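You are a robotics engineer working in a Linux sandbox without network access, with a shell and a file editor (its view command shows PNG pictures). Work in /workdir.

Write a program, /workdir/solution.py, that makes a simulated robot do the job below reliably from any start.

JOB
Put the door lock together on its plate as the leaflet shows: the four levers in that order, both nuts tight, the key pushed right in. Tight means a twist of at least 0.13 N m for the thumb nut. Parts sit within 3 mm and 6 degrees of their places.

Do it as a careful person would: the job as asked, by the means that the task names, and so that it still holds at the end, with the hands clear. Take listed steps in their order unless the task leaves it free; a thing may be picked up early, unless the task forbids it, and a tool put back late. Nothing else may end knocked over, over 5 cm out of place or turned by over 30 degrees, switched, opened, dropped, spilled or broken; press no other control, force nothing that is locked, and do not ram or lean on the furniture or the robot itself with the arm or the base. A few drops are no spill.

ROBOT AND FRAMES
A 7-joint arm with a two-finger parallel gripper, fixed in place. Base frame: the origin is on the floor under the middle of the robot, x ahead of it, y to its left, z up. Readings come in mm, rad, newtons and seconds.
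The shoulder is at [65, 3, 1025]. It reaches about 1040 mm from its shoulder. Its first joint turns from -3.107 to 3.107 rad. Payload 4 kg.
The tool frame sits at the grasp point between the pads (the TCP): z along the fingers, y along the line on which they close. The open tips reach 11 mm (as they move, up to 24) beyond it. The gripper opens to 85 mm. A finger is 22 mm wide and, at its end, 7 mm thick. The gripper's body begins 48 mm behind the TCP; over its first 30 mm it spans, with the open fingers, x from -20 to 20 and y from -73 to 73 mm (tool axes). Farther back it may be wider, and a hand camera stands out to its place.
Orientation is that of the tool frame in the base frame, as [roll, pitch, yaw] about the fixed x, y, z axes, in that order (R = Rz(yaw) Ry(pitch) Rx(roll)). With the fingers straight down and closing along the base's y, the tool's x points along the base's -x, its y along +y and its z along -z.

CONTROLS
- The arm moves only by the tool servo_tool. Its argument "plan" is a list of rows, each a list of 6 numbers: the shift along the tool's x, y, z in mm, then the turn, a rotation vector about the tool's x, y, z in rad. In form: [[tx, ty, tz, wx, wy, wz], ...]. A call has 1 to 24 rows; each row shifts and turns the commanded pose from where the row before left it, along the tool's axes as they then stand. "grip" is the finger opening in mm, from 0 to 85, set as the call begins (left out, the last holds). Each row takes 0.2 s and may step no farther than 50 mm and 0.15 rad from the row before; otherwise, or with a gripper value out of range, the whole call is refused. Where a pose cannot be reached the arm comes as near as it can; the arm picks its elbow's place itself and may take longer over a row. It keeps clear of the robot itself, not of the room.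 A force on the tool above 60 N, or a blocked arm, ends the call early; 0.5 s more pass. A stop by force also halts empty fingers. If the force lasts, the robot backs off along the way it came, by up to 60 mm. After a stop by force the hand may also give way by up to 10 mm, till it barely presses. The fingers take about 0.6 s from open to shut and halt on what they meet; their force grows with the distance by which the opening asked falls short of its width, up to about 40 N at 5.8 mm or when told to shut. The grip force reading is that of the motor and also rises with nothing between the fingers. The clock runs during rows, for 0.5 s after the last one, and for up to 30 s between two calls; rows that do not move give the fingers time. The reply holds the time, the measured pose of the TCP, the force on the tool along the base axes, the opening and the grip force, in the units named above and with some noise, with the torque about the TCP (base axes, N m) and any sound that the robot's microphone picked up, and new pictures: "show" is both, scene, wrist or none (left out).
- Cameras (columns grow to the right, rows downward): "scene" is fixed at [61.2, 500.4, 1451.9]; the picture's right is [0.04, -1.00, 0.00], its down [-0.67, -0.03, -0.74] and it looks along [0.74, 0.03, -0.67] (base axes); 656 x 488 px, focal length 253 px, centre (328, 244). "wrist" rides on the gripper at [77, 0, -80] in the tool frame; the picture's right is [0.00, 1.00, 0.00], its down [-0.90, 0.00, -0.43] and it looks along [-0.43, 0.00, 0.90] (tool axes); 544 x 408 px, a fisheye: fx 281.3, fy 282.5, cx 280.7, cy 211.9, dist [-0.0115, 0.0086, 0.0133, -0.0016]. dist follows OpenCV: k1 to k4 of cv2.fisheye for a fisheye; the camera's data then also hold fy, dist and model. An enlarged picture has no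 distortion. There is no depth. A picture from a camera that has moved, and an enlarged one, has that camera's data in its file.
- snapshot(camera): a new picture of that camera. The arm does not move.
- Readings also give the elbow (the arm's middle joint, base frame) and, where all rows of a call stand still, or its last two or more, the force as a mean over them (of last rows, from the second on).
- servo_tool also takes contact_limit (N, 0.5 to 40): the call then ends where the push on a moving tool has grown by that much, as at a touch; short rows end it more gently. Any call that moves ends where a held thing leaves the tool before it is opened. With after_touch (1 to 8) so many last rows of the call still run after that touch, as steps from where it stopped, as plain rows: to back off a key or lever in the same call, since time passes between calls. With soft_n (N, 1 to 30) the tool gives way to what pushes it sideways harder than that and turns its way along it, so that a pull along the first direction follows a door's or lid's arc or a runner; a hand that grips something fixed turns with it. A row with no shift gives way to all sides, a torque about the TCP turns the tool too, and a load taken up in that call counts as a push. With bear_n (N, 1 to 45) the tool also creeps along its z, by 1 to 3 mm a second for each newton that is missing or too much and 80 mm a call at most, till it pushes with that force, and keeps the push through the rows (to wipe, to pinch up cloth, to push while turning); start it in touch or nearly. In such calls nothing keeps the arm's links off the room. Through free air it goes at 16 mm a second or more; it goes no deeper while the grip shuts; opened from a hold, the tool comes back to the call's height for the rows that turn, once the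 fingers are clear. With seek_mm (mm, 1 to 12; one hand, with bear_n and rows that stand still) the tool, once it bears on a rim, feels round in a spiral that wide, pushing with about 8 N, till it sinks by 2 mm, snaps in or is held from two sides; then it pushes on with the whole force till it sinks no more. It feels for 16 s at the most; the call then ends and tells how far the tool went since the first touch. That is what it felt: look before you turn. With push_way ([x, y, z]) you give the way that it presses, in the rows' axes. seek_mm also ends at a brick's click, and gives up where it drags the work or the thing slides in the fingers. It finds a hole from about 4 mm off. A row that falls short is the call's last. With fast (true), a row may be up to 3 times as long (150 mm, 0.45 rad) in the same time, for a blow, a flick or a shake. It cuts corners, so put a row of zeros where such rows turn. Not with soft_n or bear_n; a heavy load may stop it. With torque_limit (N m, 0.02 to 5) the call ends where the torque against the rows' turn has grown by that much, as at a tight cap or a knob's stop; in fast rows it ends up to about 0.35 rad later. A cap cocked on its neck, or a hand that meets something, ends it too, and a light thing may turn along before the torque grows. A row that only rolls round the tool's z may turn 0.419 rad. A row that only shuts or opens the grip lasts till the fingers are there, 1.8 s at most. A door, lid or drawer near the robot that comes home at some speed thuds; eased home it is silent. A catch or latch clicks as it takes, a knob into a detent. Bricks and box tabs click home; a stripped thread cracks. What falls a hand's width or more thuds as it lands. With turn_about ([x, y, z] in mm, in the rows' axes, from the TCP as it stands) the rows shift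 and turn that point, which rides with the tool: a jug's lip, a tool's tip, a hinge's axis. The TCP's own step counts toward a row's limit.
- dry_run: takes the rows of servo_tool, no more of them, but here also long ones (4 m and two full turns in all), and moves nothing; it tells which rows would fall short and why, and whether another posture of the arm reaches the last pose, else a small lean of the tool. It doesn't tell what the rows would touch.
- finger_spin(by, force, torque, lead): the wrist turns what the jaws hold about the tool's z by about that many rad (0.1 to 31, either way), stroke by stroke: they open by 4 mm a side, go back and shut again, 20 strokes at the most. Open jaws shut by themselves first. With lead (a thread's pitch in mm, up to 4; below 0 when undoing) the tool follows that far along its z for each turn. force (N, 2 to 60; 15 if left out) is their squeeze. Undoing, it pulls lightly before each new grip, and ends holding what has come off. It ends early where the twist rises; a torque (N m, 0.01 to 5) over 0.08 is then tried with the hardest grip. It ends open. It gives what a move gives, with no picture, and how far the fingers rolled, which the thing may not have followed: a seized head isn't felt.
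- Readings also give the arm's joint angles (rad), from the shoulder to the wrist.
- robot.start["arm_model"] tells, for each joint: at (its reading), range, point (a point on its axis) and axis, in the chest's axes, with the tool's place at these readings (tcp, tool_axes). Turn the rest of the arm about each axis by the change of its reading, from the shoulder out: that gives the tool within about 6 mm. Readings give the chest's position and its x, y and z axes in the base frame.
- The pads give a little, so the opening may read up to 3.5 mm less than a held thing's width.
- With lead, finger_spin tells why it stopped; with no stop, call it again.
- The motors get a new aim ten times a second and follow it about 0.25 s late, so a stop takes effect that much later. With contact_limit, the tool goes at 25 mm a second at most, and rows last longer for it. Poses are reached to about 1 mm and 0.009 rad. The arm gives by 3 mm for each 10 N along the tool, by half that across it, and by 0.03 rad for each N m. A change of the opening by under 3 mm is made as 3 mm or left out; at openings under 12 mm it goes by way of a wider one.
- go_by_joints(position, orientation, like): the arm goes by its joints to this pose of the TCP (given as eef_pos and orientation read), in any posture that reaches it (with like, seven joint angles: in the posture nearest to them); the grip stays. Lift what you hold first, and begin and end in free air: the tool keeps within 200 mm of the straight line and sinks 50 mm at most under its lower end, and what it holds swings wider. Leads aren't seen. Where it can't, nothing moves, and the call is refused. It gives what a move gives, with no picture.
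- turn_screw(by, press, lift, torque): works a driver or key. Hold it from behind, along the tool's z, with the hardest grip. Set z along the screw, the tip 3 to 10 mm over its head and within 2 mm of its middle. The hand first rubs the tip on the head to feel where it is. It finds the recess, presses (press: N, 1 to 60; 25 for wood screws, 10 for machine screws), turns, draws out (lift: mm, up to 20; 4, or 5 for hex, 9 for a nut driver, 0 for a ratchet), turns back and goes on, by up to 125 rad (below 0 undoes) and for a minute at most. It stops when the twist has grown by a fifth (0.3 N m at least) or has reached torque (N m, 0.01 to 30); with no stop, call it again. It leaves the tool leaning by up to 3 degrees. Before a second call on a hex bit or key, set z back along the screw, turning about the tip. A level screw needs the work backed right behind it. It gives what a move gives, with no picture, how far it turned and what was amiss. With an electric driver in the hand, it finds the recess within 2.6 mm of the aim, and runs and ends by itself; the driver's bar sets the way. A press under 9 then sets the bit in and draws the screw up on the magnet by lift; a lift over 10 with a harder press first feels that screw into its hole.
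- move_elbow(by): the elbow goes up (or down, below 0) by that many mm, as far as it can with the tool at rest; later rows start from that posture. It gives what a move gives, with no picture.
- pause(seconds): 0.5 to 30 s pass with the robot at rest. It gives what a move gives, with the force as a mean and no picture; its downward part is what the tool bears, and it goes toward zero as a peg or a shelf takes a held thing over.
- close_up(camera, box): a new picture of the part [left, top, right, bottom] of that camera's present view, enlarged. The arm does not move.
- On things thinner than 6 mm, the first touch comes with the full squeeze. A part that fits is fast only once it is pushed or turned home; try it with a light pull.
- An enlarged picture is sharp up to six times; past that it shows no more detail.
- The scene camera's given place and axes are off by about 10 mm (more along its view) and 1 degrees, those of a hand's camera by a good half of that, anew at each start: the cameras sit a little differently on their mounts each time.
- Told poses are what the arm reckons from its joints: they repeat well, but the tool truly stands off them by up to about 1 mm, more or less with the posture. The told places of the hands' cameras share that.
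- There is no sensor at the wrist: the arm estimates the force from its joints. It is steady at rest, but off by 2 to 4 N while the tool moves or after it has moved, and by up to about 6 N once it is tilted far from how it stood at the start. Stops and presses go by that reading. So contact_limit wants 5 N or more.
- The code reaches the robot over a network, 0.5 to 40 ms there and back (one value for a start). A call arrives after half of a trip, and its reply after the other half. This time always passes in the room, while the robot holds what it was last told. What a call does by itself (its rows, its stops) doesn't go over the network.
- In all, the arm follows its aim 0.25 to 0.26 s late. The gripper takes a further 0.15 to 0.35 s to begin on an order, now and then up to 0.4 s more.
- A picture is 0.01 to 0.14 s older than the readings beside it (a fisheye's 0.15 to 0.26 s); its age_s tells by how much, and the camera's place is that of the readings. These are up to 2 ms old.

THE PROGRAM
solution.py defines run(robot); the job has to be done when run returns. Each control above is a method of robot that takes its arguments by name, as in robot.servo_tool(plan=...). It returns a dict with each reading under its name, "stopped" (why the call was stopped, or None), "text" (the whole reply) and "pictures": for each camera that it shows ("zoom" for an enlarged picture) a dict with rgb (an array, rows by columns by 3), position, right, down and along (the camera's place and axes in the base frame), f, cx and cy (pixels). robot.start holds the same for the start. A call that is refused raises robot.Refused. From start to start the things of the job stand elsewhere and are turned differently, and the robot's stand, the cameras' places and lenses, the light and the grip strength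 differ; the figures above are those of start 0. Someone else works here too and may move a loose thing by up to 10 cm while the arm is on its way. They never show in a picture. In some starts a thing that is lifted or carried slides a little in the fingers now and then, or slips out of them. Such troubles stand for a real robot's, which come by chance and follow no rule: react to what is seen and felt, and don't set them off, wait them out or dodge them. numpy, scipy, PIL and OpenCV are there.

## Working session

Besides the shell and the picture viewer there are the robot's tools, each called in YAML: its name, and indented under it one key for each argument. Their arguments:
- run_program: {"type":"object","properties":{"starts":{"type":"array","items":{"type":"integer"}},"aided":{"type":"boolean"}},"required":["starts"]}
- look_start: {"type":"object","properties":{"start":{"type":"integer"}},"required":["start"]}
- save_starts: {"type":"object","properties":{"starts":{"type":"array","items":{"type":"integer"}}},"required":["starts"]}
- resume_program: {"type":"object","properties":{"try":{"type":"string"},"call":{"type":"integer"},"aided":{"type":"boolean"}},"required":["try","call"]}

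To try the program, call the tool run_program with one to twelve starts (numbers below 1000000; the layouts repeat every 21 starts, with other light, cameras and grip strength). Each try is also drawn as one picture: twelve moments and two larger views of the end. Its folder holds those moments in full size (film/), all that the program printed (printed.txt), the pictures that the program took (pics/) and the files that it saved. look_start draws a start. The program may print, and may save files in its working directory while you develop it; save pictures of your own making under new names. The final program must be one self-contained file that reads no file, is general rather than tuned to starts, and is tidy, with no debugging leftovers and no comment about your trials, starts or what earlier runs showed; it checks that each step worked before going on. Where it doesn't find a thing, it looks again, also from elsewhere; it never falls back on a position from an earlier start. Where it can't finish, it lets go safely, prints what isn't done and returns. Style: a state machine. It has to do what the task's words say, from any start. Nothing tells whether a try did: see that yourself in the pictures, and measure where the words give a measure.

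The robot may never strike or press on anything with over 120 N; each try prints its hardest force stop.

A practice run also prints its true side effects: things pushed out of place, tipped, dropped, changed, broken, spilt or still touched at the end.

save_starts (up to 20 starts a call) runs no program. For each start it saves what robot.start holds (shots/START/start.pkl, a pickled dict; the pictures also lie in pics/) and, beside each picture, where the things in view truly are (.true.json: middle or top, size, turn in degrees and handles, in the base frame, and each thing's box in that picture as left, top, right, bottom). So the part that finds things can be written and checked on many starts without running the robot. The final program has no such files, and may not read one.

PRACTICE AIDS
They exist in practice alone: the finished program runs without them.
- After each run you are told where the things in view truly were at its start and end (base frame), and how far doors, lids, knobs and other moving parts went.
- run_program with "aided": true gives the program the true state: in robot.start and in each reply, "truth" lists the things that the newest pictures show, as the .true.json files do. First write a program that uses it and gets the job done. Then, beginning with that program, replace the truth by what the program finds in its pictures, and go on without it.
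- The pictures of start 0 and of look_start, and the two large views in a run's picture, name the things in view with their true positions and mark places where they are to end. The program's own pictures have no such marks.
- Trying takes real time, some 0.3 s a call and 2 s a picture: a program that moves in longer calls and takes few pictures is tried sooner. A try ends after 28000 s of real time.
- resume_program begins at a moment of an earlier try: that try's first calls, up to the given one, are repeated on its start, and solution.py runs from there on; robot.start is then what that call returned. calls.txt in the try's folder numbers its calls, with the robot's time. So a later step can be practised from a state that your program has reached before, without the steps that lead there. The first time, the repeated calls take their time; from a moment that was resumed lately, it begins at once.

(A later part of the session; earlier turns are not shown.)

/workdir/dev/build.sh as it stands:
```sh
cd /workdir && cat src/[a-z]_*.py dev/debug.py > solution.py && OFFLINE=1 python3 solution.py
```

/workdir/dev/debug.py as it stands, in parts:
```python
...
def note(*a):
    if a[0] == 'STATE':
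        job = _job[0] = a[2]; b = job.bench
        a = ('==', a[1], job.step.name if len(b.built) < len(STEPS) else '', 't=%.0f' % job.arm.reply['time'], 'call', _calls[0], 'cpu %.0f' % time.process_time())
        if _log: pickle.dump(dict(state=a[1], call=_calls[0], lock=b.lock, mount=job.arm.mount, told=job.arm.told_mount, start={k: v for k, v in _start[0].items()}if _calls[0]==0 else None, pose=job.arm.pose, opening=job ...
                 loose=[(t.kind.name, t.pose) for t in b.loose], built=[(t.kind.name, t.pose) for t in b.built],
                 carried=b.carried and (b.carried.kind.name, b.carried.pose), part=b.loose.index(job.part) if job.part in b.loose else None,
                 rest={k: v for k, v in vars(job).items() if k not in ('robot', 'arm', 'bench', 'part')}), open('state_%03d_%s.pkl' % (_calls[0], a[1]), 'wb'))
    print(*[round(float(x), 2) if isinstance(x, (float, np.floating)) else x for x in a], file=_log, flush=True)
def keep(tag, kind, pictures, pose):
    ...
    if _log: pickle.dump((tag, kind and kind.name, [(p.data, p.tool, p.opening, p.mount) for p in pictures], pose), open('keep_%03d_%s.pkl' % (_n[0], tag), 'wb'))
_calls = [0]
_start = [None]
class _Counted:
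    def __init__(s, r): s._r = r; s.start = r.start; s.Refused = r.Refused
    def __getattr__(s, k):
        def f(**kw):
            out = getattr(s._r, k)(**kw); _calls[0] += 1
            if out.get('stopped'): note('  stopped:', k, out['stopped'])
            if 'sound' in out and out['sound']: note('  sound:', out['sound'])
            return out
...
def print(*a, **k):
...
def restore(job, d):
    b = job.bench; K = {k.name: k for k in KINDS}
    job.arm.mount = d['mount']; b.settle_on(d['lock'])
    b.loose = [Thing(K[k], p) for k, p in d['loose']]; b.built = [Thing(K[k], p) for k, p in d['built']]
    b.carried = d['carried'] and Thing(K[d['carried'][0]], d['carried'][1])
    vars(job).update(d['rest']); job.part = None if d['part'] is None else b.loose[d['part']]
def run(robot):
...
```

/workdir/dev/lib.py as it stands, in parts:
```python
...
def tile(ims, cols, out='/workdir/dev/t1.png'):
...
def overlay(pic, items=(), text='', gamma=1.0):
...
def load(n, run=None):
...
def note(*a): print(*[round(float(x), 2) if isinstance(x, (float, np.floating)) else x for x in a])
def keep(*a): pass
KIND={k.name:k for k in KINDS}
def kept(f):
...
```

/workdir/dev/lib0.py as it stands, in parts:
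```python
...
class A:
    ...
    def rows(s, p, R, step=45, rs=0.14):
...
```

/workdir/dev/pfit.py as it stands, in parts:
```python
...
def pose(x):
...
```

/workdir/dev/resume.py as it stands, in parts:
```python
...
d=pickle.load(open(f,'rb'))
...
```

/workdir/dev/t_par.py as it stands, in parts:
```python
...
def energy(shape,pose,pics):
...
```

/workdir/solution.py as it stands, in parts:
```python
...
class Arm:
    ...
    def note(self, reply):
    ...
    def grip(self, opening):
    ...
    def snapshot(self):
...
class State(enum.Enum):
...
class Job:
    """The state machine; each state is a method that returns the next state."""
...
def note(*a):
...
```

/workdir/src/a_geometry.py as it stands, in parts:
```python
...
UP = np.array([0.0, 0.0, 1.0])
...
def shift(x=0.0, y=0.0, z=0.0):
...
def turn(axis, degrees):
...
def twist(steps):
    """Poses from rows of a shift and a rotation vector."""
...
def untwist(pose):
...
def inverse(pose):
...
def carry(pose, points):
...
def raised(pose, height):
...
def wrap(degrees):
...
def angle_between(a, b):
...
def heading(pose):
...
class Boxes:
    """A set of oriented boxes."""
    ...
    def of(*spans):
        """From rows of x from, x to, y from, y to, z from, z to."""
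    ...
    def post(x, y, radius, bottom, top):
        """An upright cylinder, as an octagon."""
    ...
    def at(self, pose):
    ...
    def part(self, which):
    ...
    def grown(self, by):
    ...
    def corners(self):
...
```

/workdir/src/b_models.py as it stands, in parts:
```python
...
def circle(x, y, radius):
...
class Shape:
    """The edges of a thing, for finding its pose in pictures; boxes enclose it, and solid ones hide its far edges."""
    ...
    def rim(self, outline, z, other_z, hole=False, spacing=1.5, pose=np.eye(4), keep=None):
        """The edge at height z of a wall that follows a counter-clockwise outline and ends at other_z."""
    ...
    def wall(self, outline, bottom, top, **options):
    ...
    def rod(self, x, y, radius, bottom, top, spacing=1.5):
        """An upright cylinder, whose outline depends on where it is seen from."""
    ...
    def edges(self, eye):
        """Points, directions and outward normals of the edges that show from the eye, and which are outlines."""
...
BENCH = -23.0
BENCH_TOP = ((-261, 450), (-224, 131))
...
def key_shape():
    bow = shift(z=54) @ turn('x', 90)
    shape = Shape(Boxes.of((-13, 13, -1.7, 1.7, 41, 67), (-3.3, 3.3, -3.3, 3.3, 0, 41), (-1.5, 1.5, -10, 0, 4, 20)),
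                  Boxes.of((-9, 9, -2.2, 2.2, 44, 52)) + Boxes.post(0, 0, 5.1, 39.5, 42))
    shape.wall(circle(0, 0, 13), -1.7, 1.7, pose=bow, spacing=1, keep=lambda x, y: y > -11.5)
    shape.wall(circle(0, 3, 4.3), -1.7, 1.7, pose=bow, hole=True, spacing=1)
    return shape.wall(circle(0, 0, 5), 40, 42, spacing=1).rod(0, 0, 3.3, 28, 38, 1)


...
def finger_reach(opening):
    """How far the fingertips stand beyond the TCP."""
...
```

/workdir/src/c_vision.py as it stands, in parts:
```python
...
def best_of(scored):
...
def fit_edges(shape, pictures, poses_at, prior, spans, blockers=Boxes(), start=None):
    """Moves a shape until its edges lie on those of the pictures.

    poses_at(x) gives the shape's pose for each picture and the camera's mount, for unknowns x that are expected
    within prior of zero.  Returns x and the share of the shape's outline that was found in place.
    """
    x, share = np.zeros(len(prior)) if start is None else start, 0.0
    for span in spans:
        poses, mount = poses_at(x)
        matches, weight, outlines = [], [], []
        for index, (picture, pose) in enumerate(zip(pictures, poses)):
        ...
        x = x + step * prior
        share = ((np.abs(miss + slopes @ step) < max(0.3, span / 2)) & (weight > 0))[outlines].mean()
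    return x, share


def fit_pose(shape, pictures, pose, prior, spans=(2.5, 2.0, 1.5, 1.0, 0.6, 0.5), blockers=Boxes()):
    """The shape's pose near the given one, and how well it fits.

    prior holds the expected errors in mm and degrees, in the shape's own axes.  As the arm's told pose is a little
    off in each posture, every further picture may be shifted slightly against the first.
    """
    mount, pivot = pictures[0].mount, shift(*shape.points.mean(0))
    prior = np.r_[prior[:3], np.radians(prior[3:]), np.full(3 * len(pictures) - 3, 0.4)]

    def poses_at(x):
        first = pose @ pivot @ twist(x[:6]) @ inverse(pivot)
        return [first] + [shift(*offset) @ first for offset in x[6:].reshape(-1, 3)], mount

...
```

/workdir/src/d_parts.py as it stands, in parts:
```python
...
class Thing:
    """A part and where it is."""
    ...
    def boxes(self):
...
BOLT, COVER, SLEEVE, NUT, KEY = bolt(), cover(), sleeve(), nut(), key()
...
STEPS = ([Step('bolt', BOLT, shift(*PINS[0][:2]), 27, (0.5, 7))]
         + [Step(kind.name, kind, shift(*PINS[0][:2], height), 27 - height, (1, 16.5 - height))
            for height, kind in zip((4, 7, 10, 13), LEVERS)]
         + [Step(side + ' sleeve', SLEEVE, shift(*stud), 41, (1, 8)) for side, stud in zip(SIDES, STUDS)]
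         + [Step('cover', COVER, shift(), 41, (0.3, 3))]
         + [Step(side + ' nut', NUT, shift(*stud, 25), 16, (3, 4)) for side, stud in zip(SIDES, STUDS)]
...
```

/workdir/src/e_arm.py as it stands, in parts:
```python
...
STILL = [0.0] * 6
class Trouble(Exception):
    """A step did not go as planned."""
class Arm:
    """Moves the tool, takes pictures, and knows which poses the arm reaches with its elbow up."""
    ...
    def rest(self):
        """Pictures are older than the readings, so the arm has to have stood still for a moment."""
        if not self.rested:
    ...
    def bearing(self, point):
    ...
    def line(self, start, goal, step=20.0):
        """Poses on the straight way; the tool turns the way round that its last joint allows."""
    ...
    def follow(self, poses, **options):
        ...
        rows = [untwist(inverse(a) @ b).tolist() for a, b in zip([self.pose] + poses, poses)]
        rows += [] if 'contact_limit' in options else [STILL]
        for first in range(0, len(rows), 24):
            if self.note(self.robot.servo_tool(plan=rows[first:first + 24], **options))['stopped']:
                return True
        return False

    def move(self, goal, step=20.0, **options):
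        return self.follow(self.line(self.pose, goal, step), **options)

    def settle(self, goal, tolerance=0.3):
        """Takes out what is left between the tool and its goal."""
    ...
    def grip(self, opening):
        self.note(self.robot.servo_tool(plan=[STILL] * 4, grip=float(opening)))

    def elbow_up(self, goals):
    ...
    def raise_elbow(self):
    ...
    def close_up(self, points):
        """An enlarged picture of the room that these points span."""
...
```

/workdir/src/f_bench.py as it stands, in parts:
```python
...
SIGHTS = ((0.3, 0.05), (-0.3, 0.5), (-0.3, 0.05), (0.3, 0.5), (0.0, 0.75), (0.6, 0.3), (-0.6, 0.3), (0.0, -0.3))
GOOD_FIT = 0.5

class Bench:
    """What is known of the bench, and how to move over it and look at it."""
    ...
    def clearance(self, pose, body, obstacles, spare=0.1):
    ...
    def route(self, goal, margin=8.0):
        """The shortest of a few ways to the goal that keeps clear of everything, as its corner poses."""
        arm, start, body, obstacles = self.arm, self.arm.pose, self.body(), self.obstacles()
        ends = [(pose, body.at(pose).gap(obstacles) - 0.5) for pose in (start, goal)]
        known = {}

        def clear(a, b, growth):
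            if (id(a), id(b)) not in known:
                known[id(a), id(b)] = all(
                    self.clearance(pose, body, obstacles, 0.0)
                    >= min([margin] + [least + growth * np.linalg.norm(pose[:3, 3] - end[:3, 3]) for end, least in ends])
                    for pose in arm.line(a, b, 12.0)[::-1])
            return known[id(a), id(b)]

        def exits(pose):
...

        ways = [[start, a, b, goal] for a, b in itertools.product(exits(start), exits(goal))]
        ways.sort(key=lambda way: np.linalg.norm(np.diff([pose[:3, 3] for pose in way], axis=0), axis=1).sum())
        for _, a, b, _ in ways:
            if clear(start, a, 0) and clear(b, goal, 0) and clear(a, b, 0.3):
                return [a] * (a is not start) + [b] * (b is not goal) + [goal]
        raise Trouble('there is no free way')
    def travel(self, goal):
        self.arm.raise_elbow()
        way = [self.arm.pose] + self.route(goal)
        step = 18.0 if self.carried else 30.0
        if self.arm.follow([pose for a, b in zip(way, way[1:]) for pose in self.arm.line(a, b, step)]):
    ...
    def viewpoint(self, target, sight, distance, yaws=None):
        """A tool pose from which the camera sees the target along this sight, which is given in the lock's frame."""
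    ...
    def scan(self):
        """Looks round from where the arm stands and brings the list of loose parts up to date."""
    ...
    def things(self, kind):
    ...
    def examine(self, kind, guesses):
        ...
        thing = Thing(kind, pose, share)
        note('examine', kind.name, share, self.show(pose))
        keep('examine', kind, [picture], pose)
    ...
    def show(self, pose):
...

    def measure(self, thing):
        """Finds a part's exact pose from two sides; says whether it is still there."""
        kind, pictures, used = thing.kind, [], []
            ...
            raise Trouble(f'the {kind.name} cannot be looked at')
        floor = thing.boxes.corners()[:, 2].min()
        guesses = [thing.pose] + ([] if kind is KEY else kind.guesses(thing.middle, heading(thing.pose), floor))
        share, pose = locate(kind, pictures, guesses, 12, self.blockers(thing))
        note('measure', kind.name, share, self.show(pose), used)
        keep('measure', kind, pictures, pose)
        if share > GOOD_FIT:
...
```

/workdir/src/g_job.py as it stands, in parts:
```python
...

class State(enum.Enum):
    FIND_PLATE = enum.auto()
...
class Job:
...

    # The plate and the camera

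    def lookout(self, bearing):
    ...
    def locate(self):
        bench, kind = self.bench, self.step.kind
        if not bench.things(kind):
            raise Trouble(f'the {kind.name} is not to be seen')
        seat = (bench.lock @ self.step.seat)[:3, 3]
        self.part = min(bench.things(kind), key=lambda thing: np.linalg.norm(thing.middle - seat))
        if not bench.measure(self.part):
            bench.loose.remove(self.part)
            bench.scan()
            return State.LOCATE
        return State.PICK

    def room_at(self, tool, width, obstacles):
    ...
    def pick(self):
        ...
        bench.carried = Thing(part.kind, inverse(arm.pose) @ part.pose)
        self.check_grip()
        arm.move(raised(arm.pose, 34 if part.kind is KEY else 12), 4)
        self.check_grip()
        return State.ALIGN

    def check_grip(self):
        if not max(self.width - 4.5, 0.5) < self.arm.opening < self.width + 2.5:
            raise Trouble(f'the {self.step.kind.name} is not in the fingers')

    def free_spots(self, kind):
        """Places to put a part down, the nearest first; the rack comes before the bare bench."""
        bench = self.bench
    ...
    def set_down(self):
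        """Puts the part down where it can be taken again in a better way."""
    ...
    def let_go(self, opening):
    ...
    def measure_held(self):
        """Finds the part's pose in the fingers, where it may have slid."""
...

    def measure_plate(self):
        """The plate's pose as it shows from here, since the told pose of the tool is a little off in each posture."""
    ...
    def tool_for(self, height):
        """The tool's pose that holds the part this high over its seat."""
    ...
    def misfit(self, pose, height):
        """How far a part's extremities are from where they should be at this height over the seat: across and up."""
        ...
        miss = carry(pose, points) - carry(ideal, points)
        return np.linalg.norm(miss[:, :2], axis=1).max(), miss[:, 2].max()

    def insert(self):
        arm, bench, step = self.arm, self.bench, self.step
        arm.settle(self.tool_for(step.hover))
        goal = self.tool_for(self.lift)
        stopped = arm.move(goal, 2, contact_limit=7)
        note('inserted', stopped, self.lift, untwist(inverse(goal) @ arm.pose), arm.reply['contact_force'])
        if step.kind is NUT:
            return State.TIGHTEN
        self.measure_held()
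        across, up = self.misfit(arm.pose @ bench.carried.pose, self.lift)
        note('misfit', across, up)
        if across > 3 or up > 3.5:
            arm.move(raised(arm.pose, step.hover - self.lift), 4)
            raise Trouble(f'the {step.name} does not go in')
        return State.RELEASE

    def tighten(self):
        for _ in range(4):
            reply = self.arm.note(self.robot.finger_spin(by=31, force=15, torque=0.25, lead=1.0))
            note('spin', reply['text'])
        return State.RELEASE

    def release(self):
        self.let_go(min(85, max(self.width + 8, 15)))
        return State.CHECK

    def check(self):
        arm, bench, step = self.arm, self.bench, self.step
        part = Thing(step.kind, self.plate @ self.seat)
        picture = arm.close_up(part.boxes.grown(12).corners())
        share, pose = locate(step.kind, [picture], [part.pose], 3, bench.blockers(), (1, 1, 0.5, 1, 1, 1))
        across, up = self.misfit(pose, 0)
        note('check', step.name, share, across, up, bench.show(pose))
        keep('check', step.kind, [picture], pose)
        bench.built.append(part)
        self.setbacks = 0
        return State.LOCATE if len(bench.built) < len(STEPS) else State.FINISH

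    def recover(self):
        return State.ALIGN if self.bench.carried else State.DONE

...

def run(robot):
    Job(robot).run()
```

resume_program:
  try: "017_start3"
  call: 365
  aided: true

```text
start 3: the program ran to its end; ended at 728 s after 57 calls; force stops 0; side effects: none; picture: runs/019_start3/film.png
truly, at the start (base frame, mm): lock bolt middle [501.0, 491.0, 746.0], turned -137.0 degrees; brass lever middle [441.0, 543.0, 749.0], turned -48.0 degrees; blued lever middle [384.0, 432.0, 748.0], turned -42.0 degrees; copper lever middle [478.0, 575.0, 749.0], turned -45.0 degrees; black lever middle [405.0, 505.0, 749.0], turned -45.0 degrees; spacer sleeve middle [583.0, 538.0, 751.0], turned -170.0 degrees; lock cover middle [732.0, 315.0, 752.0], turned 14.0 degrees; door key middle [698.0, 168.0, 775.0], turned -45.0 degrees; thumb nut middle [544.0, 253.0, 748.0], turned 59.0 degrees; thumb nut middle [608.0, 266.0, 748.0], turned -93.0 degrees; leaflet middle [708.0, 553.0, 995.0], turned -45.0 degrees
truly, at the end (base frame, mm): lock bolt middle [592.0, 416.0, 769.0], turned -45.0 degrees; lock cover middle [574.0, 417.0, 776.0], turned -45.0 degrees; door key middle [698.0, 168.0, 775.0], turned -45.0 degrees; thumb nut middle [532.0, 438.0, 796.0], turned 172.0 degrees; thumb nut middle [608.0, 266.0, 748.0], turned -93.0 degrees; leaflet middle [708.0, 553.0, 995.0], turned -45.0 degrees; name plate middle [281.0, 695.0, 750.0], turned -45.0 degrees; brass cap middle [230.0, 633.0, 746.0], turned 135.0 degrees; knurled nut middle [187.0, 590.0, 749.0], turned 135.0 degrees; knurled nut middle [148.0, 552.0, 749.0], turned 135.0 degrees; brass cap middle [187.0, 675.0, 746.0], turned 135.0 degrees; green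 drawer middle [804.0, 108.0, 784.0], turned -45.0 degrees; teal drawer middle [882.0, 186.0, 784.0], turned -45.0 degrees; knurled nut middle [145.0, 633.0, 749.0], turned 135.0 degrees
```

```bash
cd /workdir && tail -n +3 runs/019_start3/log.txt | sed "s/'foot_top_z'.*//; s/'centre': //; s/'tilt': //" | cut -c1-220
```

```text
spin 558.3 [531.7, 438.6, 818.0] [-0.08, 0.12, 0.03] -2.38 12.01 5 None {[532.0, 438.0, 800.0], 'yaw': -173.0, 0, 
spin 614.4 [531.5, 438.2, 816.6] [-0.03, 0.22, -0.03] -1.85 12.01 5 None {[532.0, 438.0, 798.0], 'yaw': -138.0, 0, 
spin 671.7 [531.4, 438.3, 814.7] [-0.19, 0.19, 0.0] -1.35 12.01 5 None {[532.0, 438.0, 796.0], 'yaw': -106.0, 0, 
  stopped: finger_spin the twist at the wrist rose to the torque asked for
spin 694.6 [531.3, 438.1, 814.9] [0.06, 0.13, 0.03] 0.01 1.1 3 the twist at the wrist rose to the torque asked for {[532.0, 438.0, 796.0], 'yaw': 171.0, 0, 
shut [0.13, 0.22, 0.06] 27.1 18.4 {[532.0, 438.0, 796.0], 'yaw': 171.0, 0, 
turn 44.2 [-0.01, 0.06, 0.22] [0.2, 0.9, 1.0] -0.06 18.9 {[532.0, 438.0, 796.0], 'yaw': 171.0, 0, 
turn 39.7 [-0.17, 0.06, 0.1] [-0.6, 1.2, 1.2] -0.14 18.9 {[532.0, 438.0, 796.0], 'yaw': 171.0, 0, 
turn 35.1 [-0.18, -0.11, 0.11] [-2.2, 1.5, 1.6] -0.2 18.9 {[532.0, 438.0, 796.0], 'yaw': 171.0, 0, 
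turn 30.3 [-0.32, 0.15, 0.07] [0.0, 1.8, 1.2] -0.28 18.9 {[532.0, 438.0, 796.0], 'yaw': 171.0, 0, 
turn 25.6 [-0.06, 0.33, -0.14] [0.7, 0.5, 0.9] -0.35 18.9 {[532.0, 438.0, 796.0], 'yaw': 171.0, 0, 
turn 21.2 [-0.16, 0.03, -0.15] [-0.1, 1.6, 0.9] -0.42 18.4 {[532.0, 438.0, 796.0], 'yaw': 171.0, 0, 
turn 16.6 [-0.45, -0.01, 0.05] [0.2, 3.3, 0.0] -0.49 18.9 {[532.0, 438.0, 796.0], 'yaw': 171.0, 0, 
turn 12.2 [-0.2, 0.24, 0.08] [0.7, 2.4, 0.0] -0.56 18.9 {[532.0, 438.0, 796.0], 'yaw': 171.0, 0, 
turn 7.6 [0.0, 0.34, 0.13] [1.8, 1.8, 0.3] -0.63 18.9 {[532.0, 438.0, 796.0], 'yaw': 170.0, 0, 
turn 3.0 [-0.35, 0.22, 0.05] [0.1, 2.4, -0.6] -0.7 18.4 {[532.0, 438.0, 796.0], 'yaw': 170.0, 0, 
open [-0.39, 0.06, -0.01] {[532.0, 438.0, 796.0], 'yaw': 170.0, 0, 
shut [-0.26, 0.08, 0.03] 27.1 18.4 {[532.0, 438.0, 796.0], 'yaw': 170.0, 0, 
turn 7.4 [-0.48, -0.09, 0.01] [-0.4, 3.3, 0.5] -0.63 18.9 {[532.0, 438.0, 796.0], 'yaw': 170.0, 0, 
turn 11.8 [-0.21, 0.05, 0.05] [-0.5, 2.7, 1.1] -0.56 18.9 {[532.0, 438.0, 796.0], 'yaw': 171.0, 0, 
turn 16.3 [-0.09, -0.12, 0.04] [-0.4, 2.2, 0.7] -0.49 18.9 {[532.0, 438.0, 796.0], 'yaw': 171.0, 0, 
turn 20.8 [-0.02, -0.05, 0.08] [-1.0, -0.2, 1.1] -0.42 18.4 {[532.0, 438.0, 796.0], 'yaw': 171.0, 0, 
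turn 25.6 [-0.29, -0.1, 0.06] [-0.3, 2.5, -0.9] -0.35 18.9 {[532.0, 438.0, 796.0], 'yaw': 171.0, 0, 
turn 30.2 [0.17, 0.0, -0.12] [-1.0, -0.6, -0.1] -0.28 18.9 {[532.0, 438.0, 796.0], 'yaw': 172.0, 0, 
turn 34.9 [-0.06, -0.08, -0.21] [-0.9, 1.1, -0.2] -0.21 18.9 {[532.0, 438.0, 796.0], 'yaw': 172.0, 0, 
turn 39.4 [-0.17, -0.2, -0.05] [-2.2, 1.6, 0.9] -0.14 18.9 {[532.0, 438.0, 796.0], 'yaw': 172.0, 0, 
turn 44.3 [-0.21, -0.11, -0.02] [0.0, 1.0, 0.7] -0.06 18.9 {[532.0, 438.0, 796.0], 'yaw': 172.0, 0, 
turn 48.6 [-0.05, -0.04, -0.03] [-1.5, 0.8, 0.6] 0.01 18.4 {[532.0, 438.0, 796.0], 'yaw': 172.0, 0, 
open [-0.06, -0.04, 0.03] {[532.0, 438.0, 796.0], 'yaw': 172.0, 0, 
```

```bash
cd /workdir && cat > dev/x_nut.py <<'E'

def tighten(self):
    arm = self.arm
    def brief():
        t = [x for x in self.robot.snapshot(camera='wrist')['truth'] if x['name'] == 'thumb nut']
        b = min(t, key=lambda x: np.linalg.norm(np.array(x['centre'])[:2] - arm.pose[:2, 3]))
        return b['centre'][2], b['yaw']
    def spin(**k):
        r = arm.note(self.robot.finger_spin(**k))
        note('spin', k, r['time'], r['eef_pos'], r['joint angles'][6], r['fingers rolled'], r['strokes'], r['stopped'], brief())
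        return r
    for i in range(5):
        if spin(by=31, force=15, lead=1.0)['stopped']: break
    for t in (0.05, 0.09, 0.13, 0.17, 0.2, 0.25, 0.3, 0.5, 1.0):
        spin(by=3, force=15, torque=t, lead=1.0)
    for t in (0.08, 0.12, 0.16, 0.2, 0.25, 0.3):
        arm.grip(0)
        r = arm.note(self.robot.servo_tool(plan=[[0, 0, 0, 0, 0, -0.05]] * 6, torque_limit=t))
        note('undo', t, r['stopped'] is not None, r['joint angles'][6], brief())
        arm.grip(28)
    return State.DONE
Job.tighten = tighten
E
python3 dev/resume.py 017_start3 365 TIGHTEN && cat dev/x_nut.py >> solution.py
```

```text
/workdir/runs/017_start3/state_365_TIGHTEN.pkl
```

resume_program:
  try: "017_start3"
  call: 365
  aided: true

```text
start 3: the program ran to its end; ended at 879 s after 48 calls; force stops 0; side effects: none; picture: runs/020_start3/film.png
truly, at the start (base frame, mm): lock bolt middle [501.0, 491.0, 746.0], turned -137.0 degrees; brass lever middle [441.0, 543.0, 749.0], turned -48.0 degrees; blued lever middle [384.0, 432.0, 748.0], turned -42.0 degrees; copper lever middle [478.0, 575.0, 749.0], turned -45.0 degrees; black lever middle [405.0, 505.0, 749.0], turned -45.0 degrees; spacer sleeve middle [583.0, 538.0, 751.0], turned -170.0 degrees; lock cover middle [732.0, 315.0, 752.0], turned 14.0 degrees; door key middle [698.0, 168.0, 775.0], turned -45.0 degrees; thumb nut middle [544.0, 253.0, 748.0], turned 59.0 degrees; thumb nut middle [608.0, 266.0, 748.0], turned -93.0 degrees; leaflet middle [708.0, 553.0, 995.0], turned -45.0 degrees
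truly, at the end (base frame, mm): lock bolt middle [592.0, 416.0, 769.0], turned -45.0 degrees; spacer sleeve middle [594.0, 376.0, 774.0], turned 66.0 degrees; lock cover middle [574.0, 417.0, 776.0], turned -45.0 degrees; door key middle [698.0, 168.0, 775.0], turned -45.0 degrees; thumb nut middle [532.0, 438.0, 796.0], turned 171.0 degrees; thumb nut middle [608.0, 266.0, 748.0], turned -93.0 degrees; leaflet middle [708.0, 553.0, 995.0], turned -45.0 degrees; green drawer middle [804.0, 108.0, 784.0], turned -45.0 degrees; teal drawer middle [882.0, 186.0, 784.0], turned -45.0 degrees
```

```bash
cd /workdir && grep -v "  stopped" runs/020_start3/log.txt | cut -c1-220
```

```text
== TIGHTEN left nut t=510 call 365 cpu 0
spin {'by': 31, 'force': 15, 'lead': 1.0} 572.0 [531.6, 438.3, 818.3] -2.71 15.53 6 None (799.0, -14.0)
spin {'by': 31, 'force': 15, 'lead': 1.0} 642.6 [531.1, 438.1, 815.6] -2.86 15.88 6 None (797.0, 158.0)
spin {'by': 31, 'force': 15, 'lead': 1.0} 698.3 [531.3, 438.3, 814.2] -0.66 6.75 6 it turns too hard, or the strokes slip, at about 0.25 N m (796.0, 172.0)
spin {'by': 3, 'force': 15, 'torque': 0.05, 'lead': 1.0} 709.5 [531.1, 438.3, 814.2] -0.65 0.0 2 the twist at the wrist rose to the torque asked for (796.0, 172.0)
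spin {'by': 3, 'force': 15, 'torque': 0.09, 'lead': 1.0} 720.8 [530.5, 438.4, 814.0] -0.66 0.02 2 the twist at the wrist rose to the torque asked for (796.0, 172.0)
spin {'by': 3, 'force': 15, 'torque': 0.13, 'lead': 1.0} 732.0 [530.5, 438.5, 814.0] -0.73 0.02 2 the twist at the wrist rose to the torque asked for (796.0, 172.0)
spin {'by': 3, 'force': 15, 'torque': 0.17, 'lead': 1.0} 745.2 [531.3, 438.6, 814.2] -1.3 0.63 2 the twist at the wrist rose to the torque asked for (796.0, 172.0)
spin {'by': 3, 'force': 15, 'torque': 0.2, 'lead': 1.0} 756.5 [531.5, 438.5, 814.0] -1.42 0.04 2 the twist at the wrist rose to the torque asked for (796.0, 172.0)
spin {'by': 3, 'force': 15, 'torque': 0.25, 'lead': 1.0} 775.8 [532.4, 438.6, 813.4] -2.23 3.0 3 None (796.0, 171.0)
spin {'by': 3, 'force': 15, 'torque': 0.3, 'lead': 1.0} 801.0 [531.8, 439.0, 813.5] -2.1 3.0 3 None (796.0, 170.0)
spin {'by': 3, 'force': 15, 'torque': 0.5, 'lead': 1.0} 826.7 [531.8, 438.4, 813.0] -1.98 3.0 3 None (796.0, 170.0)
spin {'by': 3, 'force': 15, 'torque': 1.0, 'lead': 1.0} 850.3 [531.4, 439.1, 813.2] -1.85 3.0 3 None (796.0, 169.0)
undo 0.08 True -1.85 (796.0, 169.0)
undo 0.12 True -1.78 (796.0, 170.0)
undo 0.16 True -1.76 (796.0, 170.0)
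undo 0.2 True -1.75 (796.0, 170.0)
undo 0.25 False -1.48 (796.0, 171.0)
undo 0.3 False -1.22 (796.0, 171.0)
```

```bash
cd /workdir && cat dev/t_par.py | head -20; python3 - <<'E'
import re
s=open('src/c_vision.py').read()
s=s.replace('''def fit_pose(shape, pictures, pose, prior, spans=(2.5, 2.0, 1.5, 1.0, 0.6, 0.5), blockers=Boxes()):
    """The shape's pose near the given one, and how well it fits.

    prior holds the expected errors in mm and degrees, in the shape's own axes.  As the arm's told pose is a little
    off in each posture, every further picture may be shifted slightly against the first.
    """
    mount, pivot = pictures[0].mount, shift(*shape.points.mean(0))
    prior = np.r_[prior[:3], np.radians(prior[3:]), np.full(3 * len(pictures) - 3, 0.4)]

    def poses_at(x):
        first = pose @ pivot @ twist(x[:6]) @ inverse(pivot)
''','''def fit_pose(shape, pictures, pose, prior, spans=(2.5, 2.0, 1.5, 1.0, 0.6, 0.5), blockers=Boxes(), pivot=None):
    """The shape's pose near the given one, and how well it fits.

    prior holds the expected errors in mm and degrees, in the pivot's axes or else in the shape's own.  As the arm's
    told pose is a little off in each posture, every further picture may be shifted slightly against the first.
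    """
    mount, pivot = pictures[0].mount, pose @ shift(*shape.points.mean(0)) if pivot is None else pivot
    prior = np.r_[prior[:3], np.radians(prior[3:]), np.full(3 * len(pictures) - 3, 0.4)]

    def poses_at(x):
        first = pivot @ twist(x[:6]) @ inverse(pivot) @ pose
''')
open('src/c_vision.py','w').write(s)
E
cat > dev/t_key.py <<'E'
sys_argv=None
exec(open('/workdir/dev/t_par.py').read())
R='/workdir/runs/017_start3/'
held=pickle.load(open(R+'state_472_ALIGN.pkl','rb'))['carried'][1]
P=[kept(f)[2][0] for f in sorted(glob.glob(R+'keep_*held.pkl')) if kept(f)[1] is KEY]
for q in P: q.soft=cv2.GaussianBlur(q.image,(0,0),1)
def key(sr,tr,tz,z0,z1,L,t):
    s=Shape(KEY.shape.boxes,Boxes.of((-12.5,12.5,-2.2,2.2,47,60))+Boxes.post(0,0,5.1,39.5,42)+Boxes.post(0,0,3.9,0,40))
    bit=turn('z',90)@turn('x',90)
    s.wall([(-L,z0),(-3.4,z0),(-3.4,z1),(-L,z1)],-t,t,pose=bit,spacing=.7,keep=lambda x,y:x<-3.5)
    s.rim(circle(0,0,tr),tz,tz+5,spacing=.7).rod(0,0,sr,1,32,1)
    return s
p=np.array([3.3,2.8,0.3,7,17.5,10,1.5])
for r in range(2):
    sh=key(*p); V=[]
    for q in P:
        pose,s=fit_pose(sh,[q],q.tool@held,(.05,2,.05,.3,.05,.3),pivot=q.tool@shift(z=16)); V.append((q,pose)); print(round(s,2),untwist(inverse(q.tool@held)@pose)[:3],end=';')
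    f=lambda p:np.mean([energy(key(*p),pose,[q]) for q,pose in V[:4]])
    best=f(p)
    for step in (.3,.1):
        for k in range(len(p)):
            for s in (step,-step):
                while True:
                    q=p.copy(); q[k]+=s; e=f(q)
                    if e<best-1e-4: best,p=e,q
                    else: break
    print('\n',p,best)
tile([cv2.resize(overlay(q,[(key(*p),pose)],'',.6)[:300,130:430],None,fx=2,fy=2) for q,pose in V[:3]],3)
E
python3 dev/t_key.py
```

```text
exec(open('/workdir/dev/lib.py').read())
from scipy.optimize import minimize
def energy(shape,pose,pics):
    tot=[];
    for p in pics:
        pts,t,_,o=p.edges_of(shape,pose,Boxes())
        if not len(pts): continue
        px,n=p.normals(carry(pose,pts),t@pose[:3,:3].T)
        pr=sample(p.soft,px[:,None]+np.array([-.7,.7])[:,None]*n[:,None])
        tot.append(np.sqrt(np.linalg.norm(pr[:,1]-pr[:,0],axis=1)+.5))
    return -np.concatenate(tot).mean()
def tune(build,p0,pose,pics,free=(0,1,2,3,4,5),blurs=(3,1.5,.5)):
    p=np.r_[np.zeros(len(free)),p0].astype(float)
    def ps(v):
        x=np.zeros(6); x[list(free)]=v[:len(free)]; x[3:]*=.02; return pose@twist(x)
    for b in blurs:
        for q in pics: q.soft=cv2.GaussianBlur(q.image,(0,0),b)
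        f=lambda v:energy(build(*v[len(free):]),ps(v),pics)
        best=f(p)
        for step in (b*.2,b*.1):
0.94 [-0.01  1.15 -0.  ];0.89 [-0.01  1.11 -0.  ];0.94 [-0.01  1.19 -0.  ];0.93 [-0.01  1.1  -0.  ];0.92 [-0.   1.1 -0. ];0.91 [-0.01  1.09 -0.  ];0.91 [-0.01  1.09 -0.  ];0.0 [0. 0. 0.];0.0 [-0.  0.  0.];1.0 [ 0.    1.05 -0.01];
 [ 3.3  2.5  0.   7.1 17.5  9.9  1.5] -4.2946177
0.93 [-0.    1.15 -0.  ];0.91 [-0.    1.11 -0.  ];0.92 [-0.    1.15 -0.  ];0.9 [-0.    1.09 -0.  ];0.87 [-0.    1.08 -0.  ];0.9 [-0.    1.08 -0.  ];0.89 [-0.    1.08 -0.  ];0.0 [0. 0. 0.];0.0 [-0.  0.  0.];1.0 [ 0.    1.05 -0.01];
 [ 3.3  2.5  0.   7.1 17.5  9.9  1.5] -4.2957563
```

View /workdir/dev/t1.png

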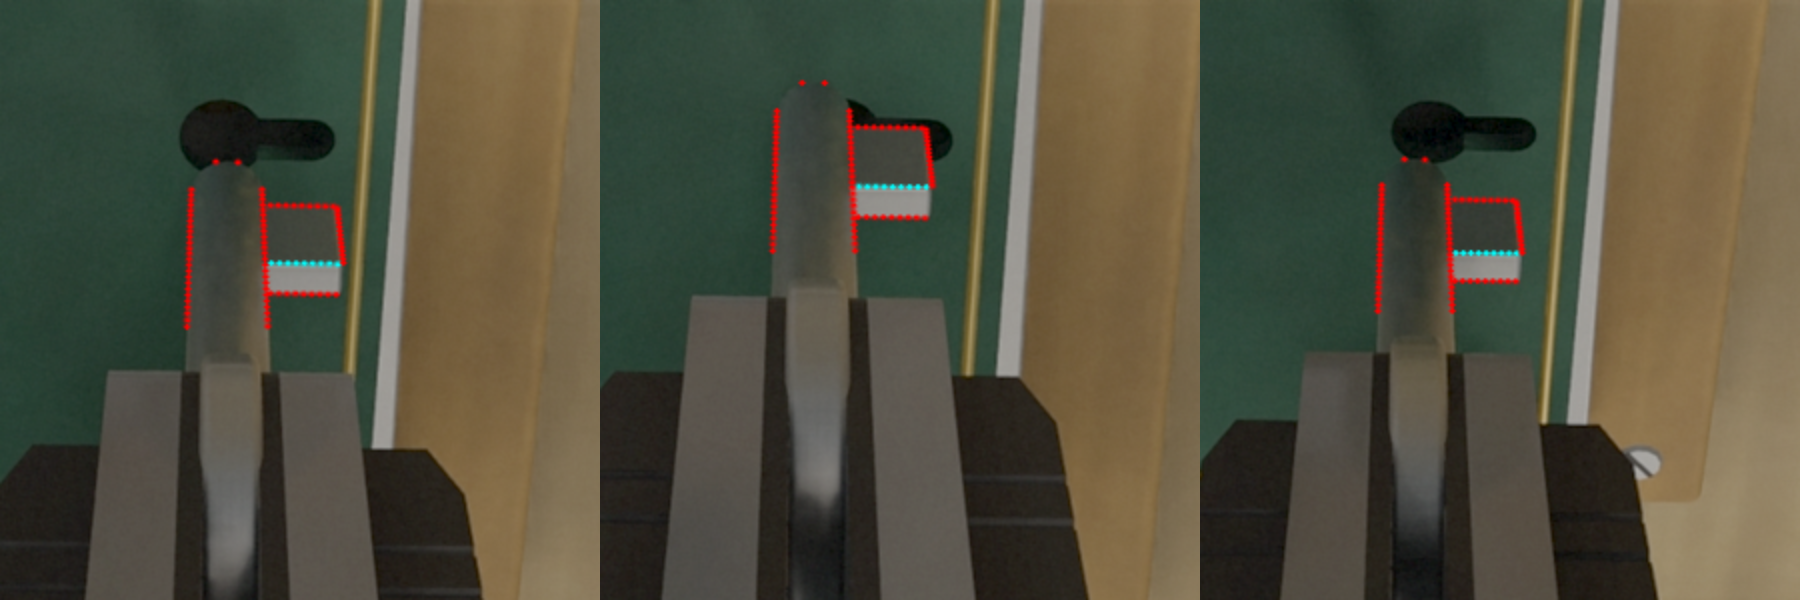

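```bash
cd /workdir && python3 - <<'E'
def sub(f,a,b):
    s=open(f).read(); assert a in s,(f,a[:50]); open(f,'w').write(s.replace(a,b))
sub('src/b_models.py','''    bow = shift(z=54) @ turn('x', 90)
    shape = Shape(Boxes.of((-13, 13, -1.7, 1.7, 41, 67), (-3.3, 3.3, -3.3, 3.3, 0, 41), (-1.5, 1.5, -10, 0, 4, 20)),
                  Boxes.of((-9, 9, -2.2, 2.2, 44, 52)) + Boxes.post(0, 0, 5.1, 39.5, 42))
''','''    bow, bit = shift(z=54) @ turn('x', 90), turn('z', 90) @ turn('x', 90)
    shape = Shape(Boxes.of((-13, 13, -1.7, 1.7, 41, 67), (-3.3, 3.3, -3.3, 3.3, 0, 41), (-1.5, 1.5, -10, 0, 7, 17.5)),
                  Boxes.of((-9, 9, -2.2, 2.2, 44, 52)) + Boxes.post(0, 0, 5.1, 39.5, 42) + Boxes.post(0, 0, 3.4, 1, 40))
''')
sub('src/b_models.py','''    return shape.wall(circle(0, 0, 5), 40, 42, spacing=1).rod(0, 0, 3.3, 28, 38, 1)''',
'''    shape.wall([(-9.9, 7), (-3.4, 7), (-3.4, 17.5), (-9.9, 17.5)], -1.5, 1.5, pose=bit, spacing=0.7, keep=lambda x, y: x < -3.5)
    return shape.wall(circle(0, 0, 5), 40, 42, spacing=1).rim(circle(0, 0, 2.5), 0, 5, spacing=0.7).rod(0, 0, 3.3, 1, 38, 1)''')
sub('src/c_vision.py','''        share = ((np.abs(miss + slopes @ step) < max(0.3, span / 2)) & (weight > 0))[outlines].mean()
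''','''        placed, outlines = (np.abs(miss + slopes @ step) < max(0.3, span / 2)) & (weight > 0), np.array(outlines)
        share = placed[outlines].mean() + 0.15 * placed[~outlines].sum() / max((~outlines).sum(), 15)
''')
sub('src/c_vision.py','''Returns x and the share of the shape's outline that was found in place.''','''Returns x and the share of the shape's outline that was found in place, with a little
    more for its inner edges.''')
sub('src/e_arm.py','''        """Pictures are older than the readings, so the arm has to have stood still for a moment."""''',
'''        """The arm lags behind its aim and pictures behind the readings, so it has to have stood still for a moment."""''')
sub('src/e_arm.py','''        rows += [] if 'contact_limit' in options else [STILL]
        for first in range(0, len(rows), 24):
            if self.note(self.robot.servo_tool(plan=rows[first:first + 24], **options))['stopped']:
                return True
        return False

    def move(self, goal, step=20.0, **options):
        return''','''        rows += [] if 'contact_limit' in options else [STILL] * 6
        for first in range(0, len(rows), 24):
            if self.note(self.robot.servo_tool(plan=rows[first:first + 24], **options))['stopped']:
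                return True
        self.rested = 'contact_limit' not in options
        note('  err', untwist(inverse(poses[-1]) @ self.pose)[:3])
        return False

    def move(self, goal, step=20.0, **options):
        self.rest()
        return''')
sub('src/e_arm.py','''        for _ in range(4):
            error =''','''        for _ in range(4):
            self.rest()
            error =''')
sub('src/e_arm.py','''        self.note(self.robot.servo_tool(plan=[STILL] * 4, grip=float(opening)))
''','''        self.note(self.robot.servo_tool(plan=[STILL] * 6, grip=float(opening)))
        self.rested = True
''')
sub('src/f_bench.py','''        known = {}

        def clear(a, b, growth):
            if (id(a), id(b)) not in known:
                known[id(a), id(b)] = all(
                    self.clearance(pose, body, obstacles, 0.0)
                    >= min([margin] + [least + growth * np.linalg.norm(pose[:3, 3] - end[:3, 3]) for end, least in ends])
                    for pose in arm.line(a, b, 12.0)[::-1])
            return known[id(a), id(b)]
''','''        strays = Boxes.of((*BENCH_TOP[0], *BENCH_TOP[1], BENCH, BENCH + 22)).at(self.lock)

        def clear(a, b, growth):
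            return all(self.clearance(pose, body, obstacles + strays if growth else obstacles, 0.0)
                       >= min([margin] + [least + growth * np.linalg.norm(pose[:3, 3] - end[:3, 3]) for end, least in ends])
                       for pose in arm.line(a, b, 12.0)[::-1])
''')
sub('src/f_bench.py','''        ways = [[start, a, b, goal] for a, b in itertools.product(exits(start), exits(goal))]
        ways.sort(key=lambda way: np.linalg.norm(np.diff([pose[:3, 3] for pose in way], axis=0), axis=1).sum())
        for _, a, b, _ in ways:
            if clear(start, a, 0) and clear(b, goal, 0) and clear(a, b, 0.3):
''','''        ways = [[start, a, b, goal] for a, b in itertools.product([a for a in exits(start) if clear(start, a, 0)],
                                                                  [b for b in exits(goal) if clear(b, goal, 0)])]
        ways.sort(key=lambda way: np.linalg.norm(np.diff([pose[:3, 3] for pose in way], axis=0), axis=1).sum())
        for _, a, b, _ in ways:
            if clear(a, b, 0.3):
''')
sub('src/f_bench.py','''        """The shortest of a few ways to the goal that keeps clear of everything, as its corner poses."""''',
'''        """The corners of the shortest of a few ways that keep clear of everything, also of parts that were moved."""''')
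sub('src/f_bench.py','''        self.arm.raise_elbow()
''','''        self.arm.raise_elbow()
        self.arm.rest()
''')
sub('src/f_bench.py','GOOD_FIT = 0.5','GOOD_FIT = 0.55')
sub('src/f_bench.py','''    def measure(self, thing):
        """Finds a part's exact pose from two sides; says whether it is still there."""''','''    def measure(self, thing, guesses):
        """Finds a part's exact pose from two sides; says whether it is there."""''')
sub('src/f_bench.py','''        floor = thing.boxes.corners()[:, 2].min()
        guesses = [thing.pose] + ([] if kind is KEY else kind.guesses(thing.middle, heading(thing.pose), floor))
        share, pose = locate(kind, pictures, guesses, 12, self.blockers(thing))
        note('measure', kind.name, share, self.show(pose), used)
''','''        share, pose = locate(kind, pictures, [thing.pose] + guesses, 12, self.blockers(thing))
        note('measure', kind.name, share, self.show(pose), used, truth(kind, pose))
''')
sub('src/f_bench.py',"note('examine', kind.name, share, self.show(pose))","note('examine', kind.name, share, self.show(pose), truth(kind, pose))")

s=open('src/g_job.py').read()
a=s.index('class State'); b=s.index('    # The plate and the camera')
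s=s[:a]+'''SLIDES = sorted(itertools.product((0, 6, -6, 12, -12, 20, -20, 30, -30), (0, 4, -4, 8, -8), (0, 4, 8)),
                key=lambda slide: np.abs(slide) @ (0.4, 1, 1))
PATIENCE = 10


class State(enum.Enum):
    FIND_PLATE = enum.auto()
    CALIBRATE = enum.auto()
    SURVEY = enum.auto()
    LOCATE = enum.auto()
    PICK = enum.auto()
    SET_DOWN = enum.auto()
    ALIGN = enum.auto()
    INSERT = enum.auto()
    TIGHTEN = enum.auto()
    PRESS = enum.auto()
    RELEASE = enum.auto()
    CHECK = enum.auto()
    RECOVER = enum.auto()
    FINISH = enum.auto()
    DONE = enum.auto()


class Job:
    """The state machine; each state is a method that returns the next state."""

    def __init__(self, robot):
        self.robot, self.arm = robot, Arm(robot)
        self.bench = Bench(self.arm)
        self.part = self.width = self.seat = self.lift = self.plate = self.tight = None
        self.visits = collections.Counter()

    def run(self, state=State.FIND_PLATE):
        while state is not State.DONE:
            self.visits[state] += 1
            if self.visits[state] > PATIENCE:
                state = State.FINISH
            note('STATE', state.name, self)
            try:
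                state = getattr(self, state.name.lower())()
            except (Trouble, self.robot.Refused) as trouble:
                print(f'{state.name.lower()}: {trouble}')
                state = State.RECOVER

    @property
    def step(self):
        return STEPS[len(self.bench.built)]

'''+s[b:]
s=s.replace('''        if not bench.things(kind):
            raise Trouble(f'the {kind.name} is not to be seen')
''','''        if not bench.things(kind):
            print(f'locate: the {kind.name} is not to be seen')
            return State.SURVEY if self.visits[State.SURVEY] < 3 else State.FINISH
''')
s=s.replace('''        if not bench.measure(self.part):
            bench.loose.remove(self.part)
            bench.scan()
            return State.LOCATE
        return State.PICK
''','''        floor = self.part.boxes.corners()[:, 2].min()
        found = bench.measure(self.part, [] if kind is KEY else kind.guesses(self.part.middle, heading(self.part.pose), floor))
        if not found:
            print(f'locate: the {kind.name} is no longer in its place')
            bench.loose.remove(self.part)
        bench.scan()
        return State.PICK if self.part in bench.loose else State.LOCATE
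''')
s=s.replace('''        self.check_grip()
        arm.move(raised(arm.pose, 34 if part.kind is KEY else 12), 4)
        self.check_grip()
        return State.ALIGN

    def check_grip(self):
        if not max(self.width - 4.5, 0.5) < self.arm.opening < self.width + 2.5:
''','''        self.check_grip()
        arm.move(raised(arm.pose, 34 if part.kind is KEY else 12), 4)
        self.check_grip()
        return State.ALIGN

    def holding(self):
        return self.bench.carried is not None and max(self.width - 4.5, 1.5) < self.arm.opening < self.width + 2.5

    def check_grip(self):
        if not self.holding():
''')
a=s.index("        self.check_grip()\n        pose = arm.pose @ carried.pose"); b=s.index('    def measure_plate')
s=s[:a]+'''        arm.rest()
        self.check_grip()
        shape, pose, blockers = carried.kind.shape, arm.pose @ carried.pose, self.bench.blockers()
        picture = arm.close_up(shape.boxes.at(pose).grown(10).corners())
        pinch = arm.pose @ shift(z=finger_reach(self.width) - 4)
        best, seen = 0.0, pose
        for angle, aside, ahead in SLIDES:
            doubt = 0.012 * (0.4 * abs(angle) + abs(aside) + ahead)
            if best > 0.95 - doubt:
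                break
            start = pinch @ shift(aside, 0, ahead) @ turn('y', angle) @ inverse(pinch) @ pose
            fit, share = fit_pose(shape, [picture], start, (1.5, 1.5, 1.5, 2, 3, 2), blockers=blockers, pivot=pinch)
            best, seen = best_of([(best, seen), (share - doubt, fit)])
        note('held', best, untwist(inverse(pinch) @ seen @ inverse(pose) @ pinch) * (1, 1, 1, 57, 57, 57), truth(carried.kind, seen))
        keep('held', carried.kind, [picture], seen)
        if best < 0.45:
            raise Trouble(f'the {carried.kind.name} cannot be made out in the fingers')
        carried.pose = inverse(arm.pose) @ seen

'''+s[b:]
a=s.index("    def insert(self)"); b=s.index('def run(robot)')
s=s[:a]+'''    def insert(self):
        arm, bench, step = self.arm, self.bench, self.step
        arm.settle(self.tool_for(step.hover))
        goal = self.tool_for(self.lift)
        stopped = arm.move(goal, 2, contact_limit=7)
        if step.kind is not KEY:
            self.measure_held()
        across, up = self.misfit(arm.pose @ bench.carried.pose, self.lift)
        note('inserted', stopped, self.lift, untwist(inverse(goal) @ arm.pose)[:3], arm.reply['contact_force'], 'misfit', across, up)
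        if across > 3 or up > {NUT: 4.5, KEY: 12}.get(step.kind, 3.5):
            raise Trouble(f'the {step.name} does not go in')
        return {NUT: State.TIGHTEN, KEY: State.PRESS}.get(step.kind, State.RELEASE)

    def spin(self, angle, torque):
        """Turns the nut on; gives the reason if the turning stopped."""
        reply = self.arm.note(self.robot.finger_spin(by=angle, force=15, torque=torque, lead=1.0))
        note('spin', reply['eef_pos'], reply['joint angles'][6], reply['fingers rolled'], reply['strokes'])
        return reply['stopped']

    def tighten(self):
        """Runs the nut down its stud, then takes it afresh and proves the twist."""
        arm, bench = self.arm, self.bench
        grasp = self.tool_for(0)
        self.part.pose, bench.carried = self.plate @ self.seat, None
        any(self.spin(31, 0.2) for _ in range(4))
        arm.settle(grasp)
        self.spin(2, 0.2)
        self.tight = 'rose to the torque' in (self.spin(2, 0.15) or '')
        return State.RELEASE

    def press(self):
        for force in (10, 20):
            reply = self.arm.note(self.robot.servo_tool(plan=[STILL] * 10, bear_n=force))
            note('press', force, untwist(inverse(self.tool_for(0)) @ self.arm.pose)[:3], reply['contact_force'])
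        self.arm.move(raised(self.arm.pose, 5))
        return State.RELEASE

    def release(self):
        self.let_go(min(85, max(self.width + 8, 15)))
        return State.CHECK

    def check(self):
        """Looks from two sides whether the part sits in its place."""
        bench, step = self.bench, self.step
        self.plate, part = bench.lock, Thing(step.kind, bench.lock @ self.seat)
        bench.loose.append(part)
        found = bench.measure(part, [])
        across, up = self.misfit(part.pose, 0)
        note('check', step.name, found, across, up, self.tight)
        if not found:
            bench.loose.remove(part)
        if not found or across > 2.8 or abs(up) > 2 or step.kind is NUT and not self.tight:
            print(f'check: the {step.name} does not sit right')
            return State.FINISH
        bench.loose.remove(part)
        bench.built.append(Thing(step.kind, bench.lock @ self.seat))
        self.visits.clear()
        return State.LOCATE if len(bench.built) < len(STEPS) else State.FINISH

    def recover(self):
        """Backs off after a trouble; a part that is no longer held is looked for again."""
        arm, bench = self.arm, self.bench
        if self.visits[State.CALIBRATE] and not self.visits[State.SURVEY] or bench.lock is None:
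            return State.FIND_PLATE
        arm.rest()
        if self.holding():
            height = (inverse(bench.lock @ self.step.seat) @ arm.pose @ bench.carried.pose)[2, 3]
            arm.move(raised(arm.pose, np.clip(self.step.hover - height, 0, 40)), 4, contact_limit=20)
            return State.ALIGN if self.visits[State.RECOVER] % 2 else State.SET_DOWN
        if bench.carried and arm.opening > 1.5:
            arm.grip(min(85, arm.opening + 8))
        bench.carried, place = None, arm.pose[:3, 3] * (1, 1, 0) + (bench.lock[2, 3] + BENCH) * UP
        arm.move(arm.pose @ shift(z=-45), 6)
        pose = bench.viewpoint(place, (0.05, 0.05), 260)
        if pose is not None:
            bench.travel(pose)
            bench.scan()
        return State.LOCATE

    def finish(self):
        """Puts down what is still held, takes the hand clear and tells what is left undone."""
        arm, bench = self.arm, self.bench
        with contextlib.suppress(Trouble, self.robot.Refused):
            if self.holding():
                self.set_down()
        with contextlib.suppress(Trouble, self.robot.Refused):
            if bench.lock is not None:
                bench.travel(self.lookout(arm.bearing(bench.lock[:3, 3])))
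        undone = [step.name for step in STEPS[len(bench.built):]]
        print('Not done: ' + ', '.join(undone) if undone else 'The lock is assembled.')
        return State.DONE


'''+s[b:]
s=s.replace("        return np.linalg.norm(miss[:, :2], axis=1).max(), miss[:, 2].max()","        return np.linalg.norm(miss[:, :2], axis=1).max(), max(miss[:, 2], key=abs)")
open('src/g_job.py','w').write(s)

sub('dev/debug.py',"            if out.get('stopped')","            if out.get('truth'): _truth[0] = out['truth']\n            if out.get('stopped')")
sub('dev/debug.py',"_calls = [0]\n","""_calls = [0]
_truth = [None]
def truth(kind, pose):
    if not _truth[0]: return ''
    m = carry(pose, kind.middle); same = [t for t in _truth[0] if t['name'].endswith(kind.name) and 'knurled' not in t['name']]
    if not same: return 'T:none'
    t = min(same, key=lambda t: np.linalg.norm(m - t['centre'])); d = m - t['centre']
    return 'T:%s d=%s tilt=%d/%d yaw%+d' % ('ok' if np.linalg.norm(d) < 3 else 'OFF', d.round(1), angle_between(pose[:3, 2], UP), t['tilt'], 0 if kind.is_round else wrap(heading(pose) - t['yaw']))
""")
sub('dev/lib.py',"def keep(*a): pass","def keep(*a): pass\ndef truth(*a): return ''")
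E
python3 dev/resume.py 017_start3 456 LOCATE; sed -i "s/vars(job).update(d\['rest'\])/vars(job).update({k: v for k, v in d['rest'].items() if k not in ('setbacks', 'visits')})/; s/if k not in ('robot', 'arm', 'bench', 'part')/if k not in ('robot', 'arm', 'bench', 'part', 'visits')/" dev/debug.py; python3 dev/resume.py 017_start3 456 LOCATE
```

```text
/workdir/runs/017_start3/state_456_LOCATE.pkl
/workdir/runs/017_start3/state_456_LOCATE.pkl
```

resume_program:
  try: "017_start3"
  call: 456
  aided: true

```text
start 3: the program ran to its end; ended at 1215 s after 37 calls; force stops 0; side effects: none; picture: runs/021_start3/film.png
truly, at the start (base frame, mm): lock bolt middle [501.0, 491.0, 746.0], turned -137.0 degrees; brass lever middle [441.0, 543.0, 749.0], turned -48.0 degrees; blued lever middle [384.0, 432.0, 748.0], turned -42.0 degrees; copper lever middle [478.0, 575.0, 749.0], turned -45.0 degrees; black lever middle [405.0, 505.0, 749.0], turned -45.0 degrees; spacer sleeve middle [583.0, 538.0, 751.0], turned -170.0 degrees; lock cover middle [732.0, 315.0, 752.0], turned 14.0 degrees; door key middle [698.0, 168.0, 775.0], turned -45.0 degrees; thumb nut middle [544.0, 253.0, 748.0], turned 59.0 degrees; thumb nut middle [608.0, 266.0, 748.0], turned -93.0 degrees; leaflet middle [708.0, 553.0, 995.0], turned -45.0 degrees
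truly, at the end (base frame, mm): lock bolt middle [592.0, 416.0, 769.0], turned -45.0 degrees; blued lever middle [575.0, 430.0, 771.0], turned -45.0 degrees; lock cover middle [573.0, 416.0, 776.0], turned -46.0 degrees; door key middle [563.0, 407.0, 796.0], turned -44.0 degrees; thumb nut middle [532.0, 438.0, 796.0], turned 168.0 degrees; thumb nut middle [594.0, 376.0, 796.0], turned 16.0 degrees
check: the key does not sit right
Not done: key
```

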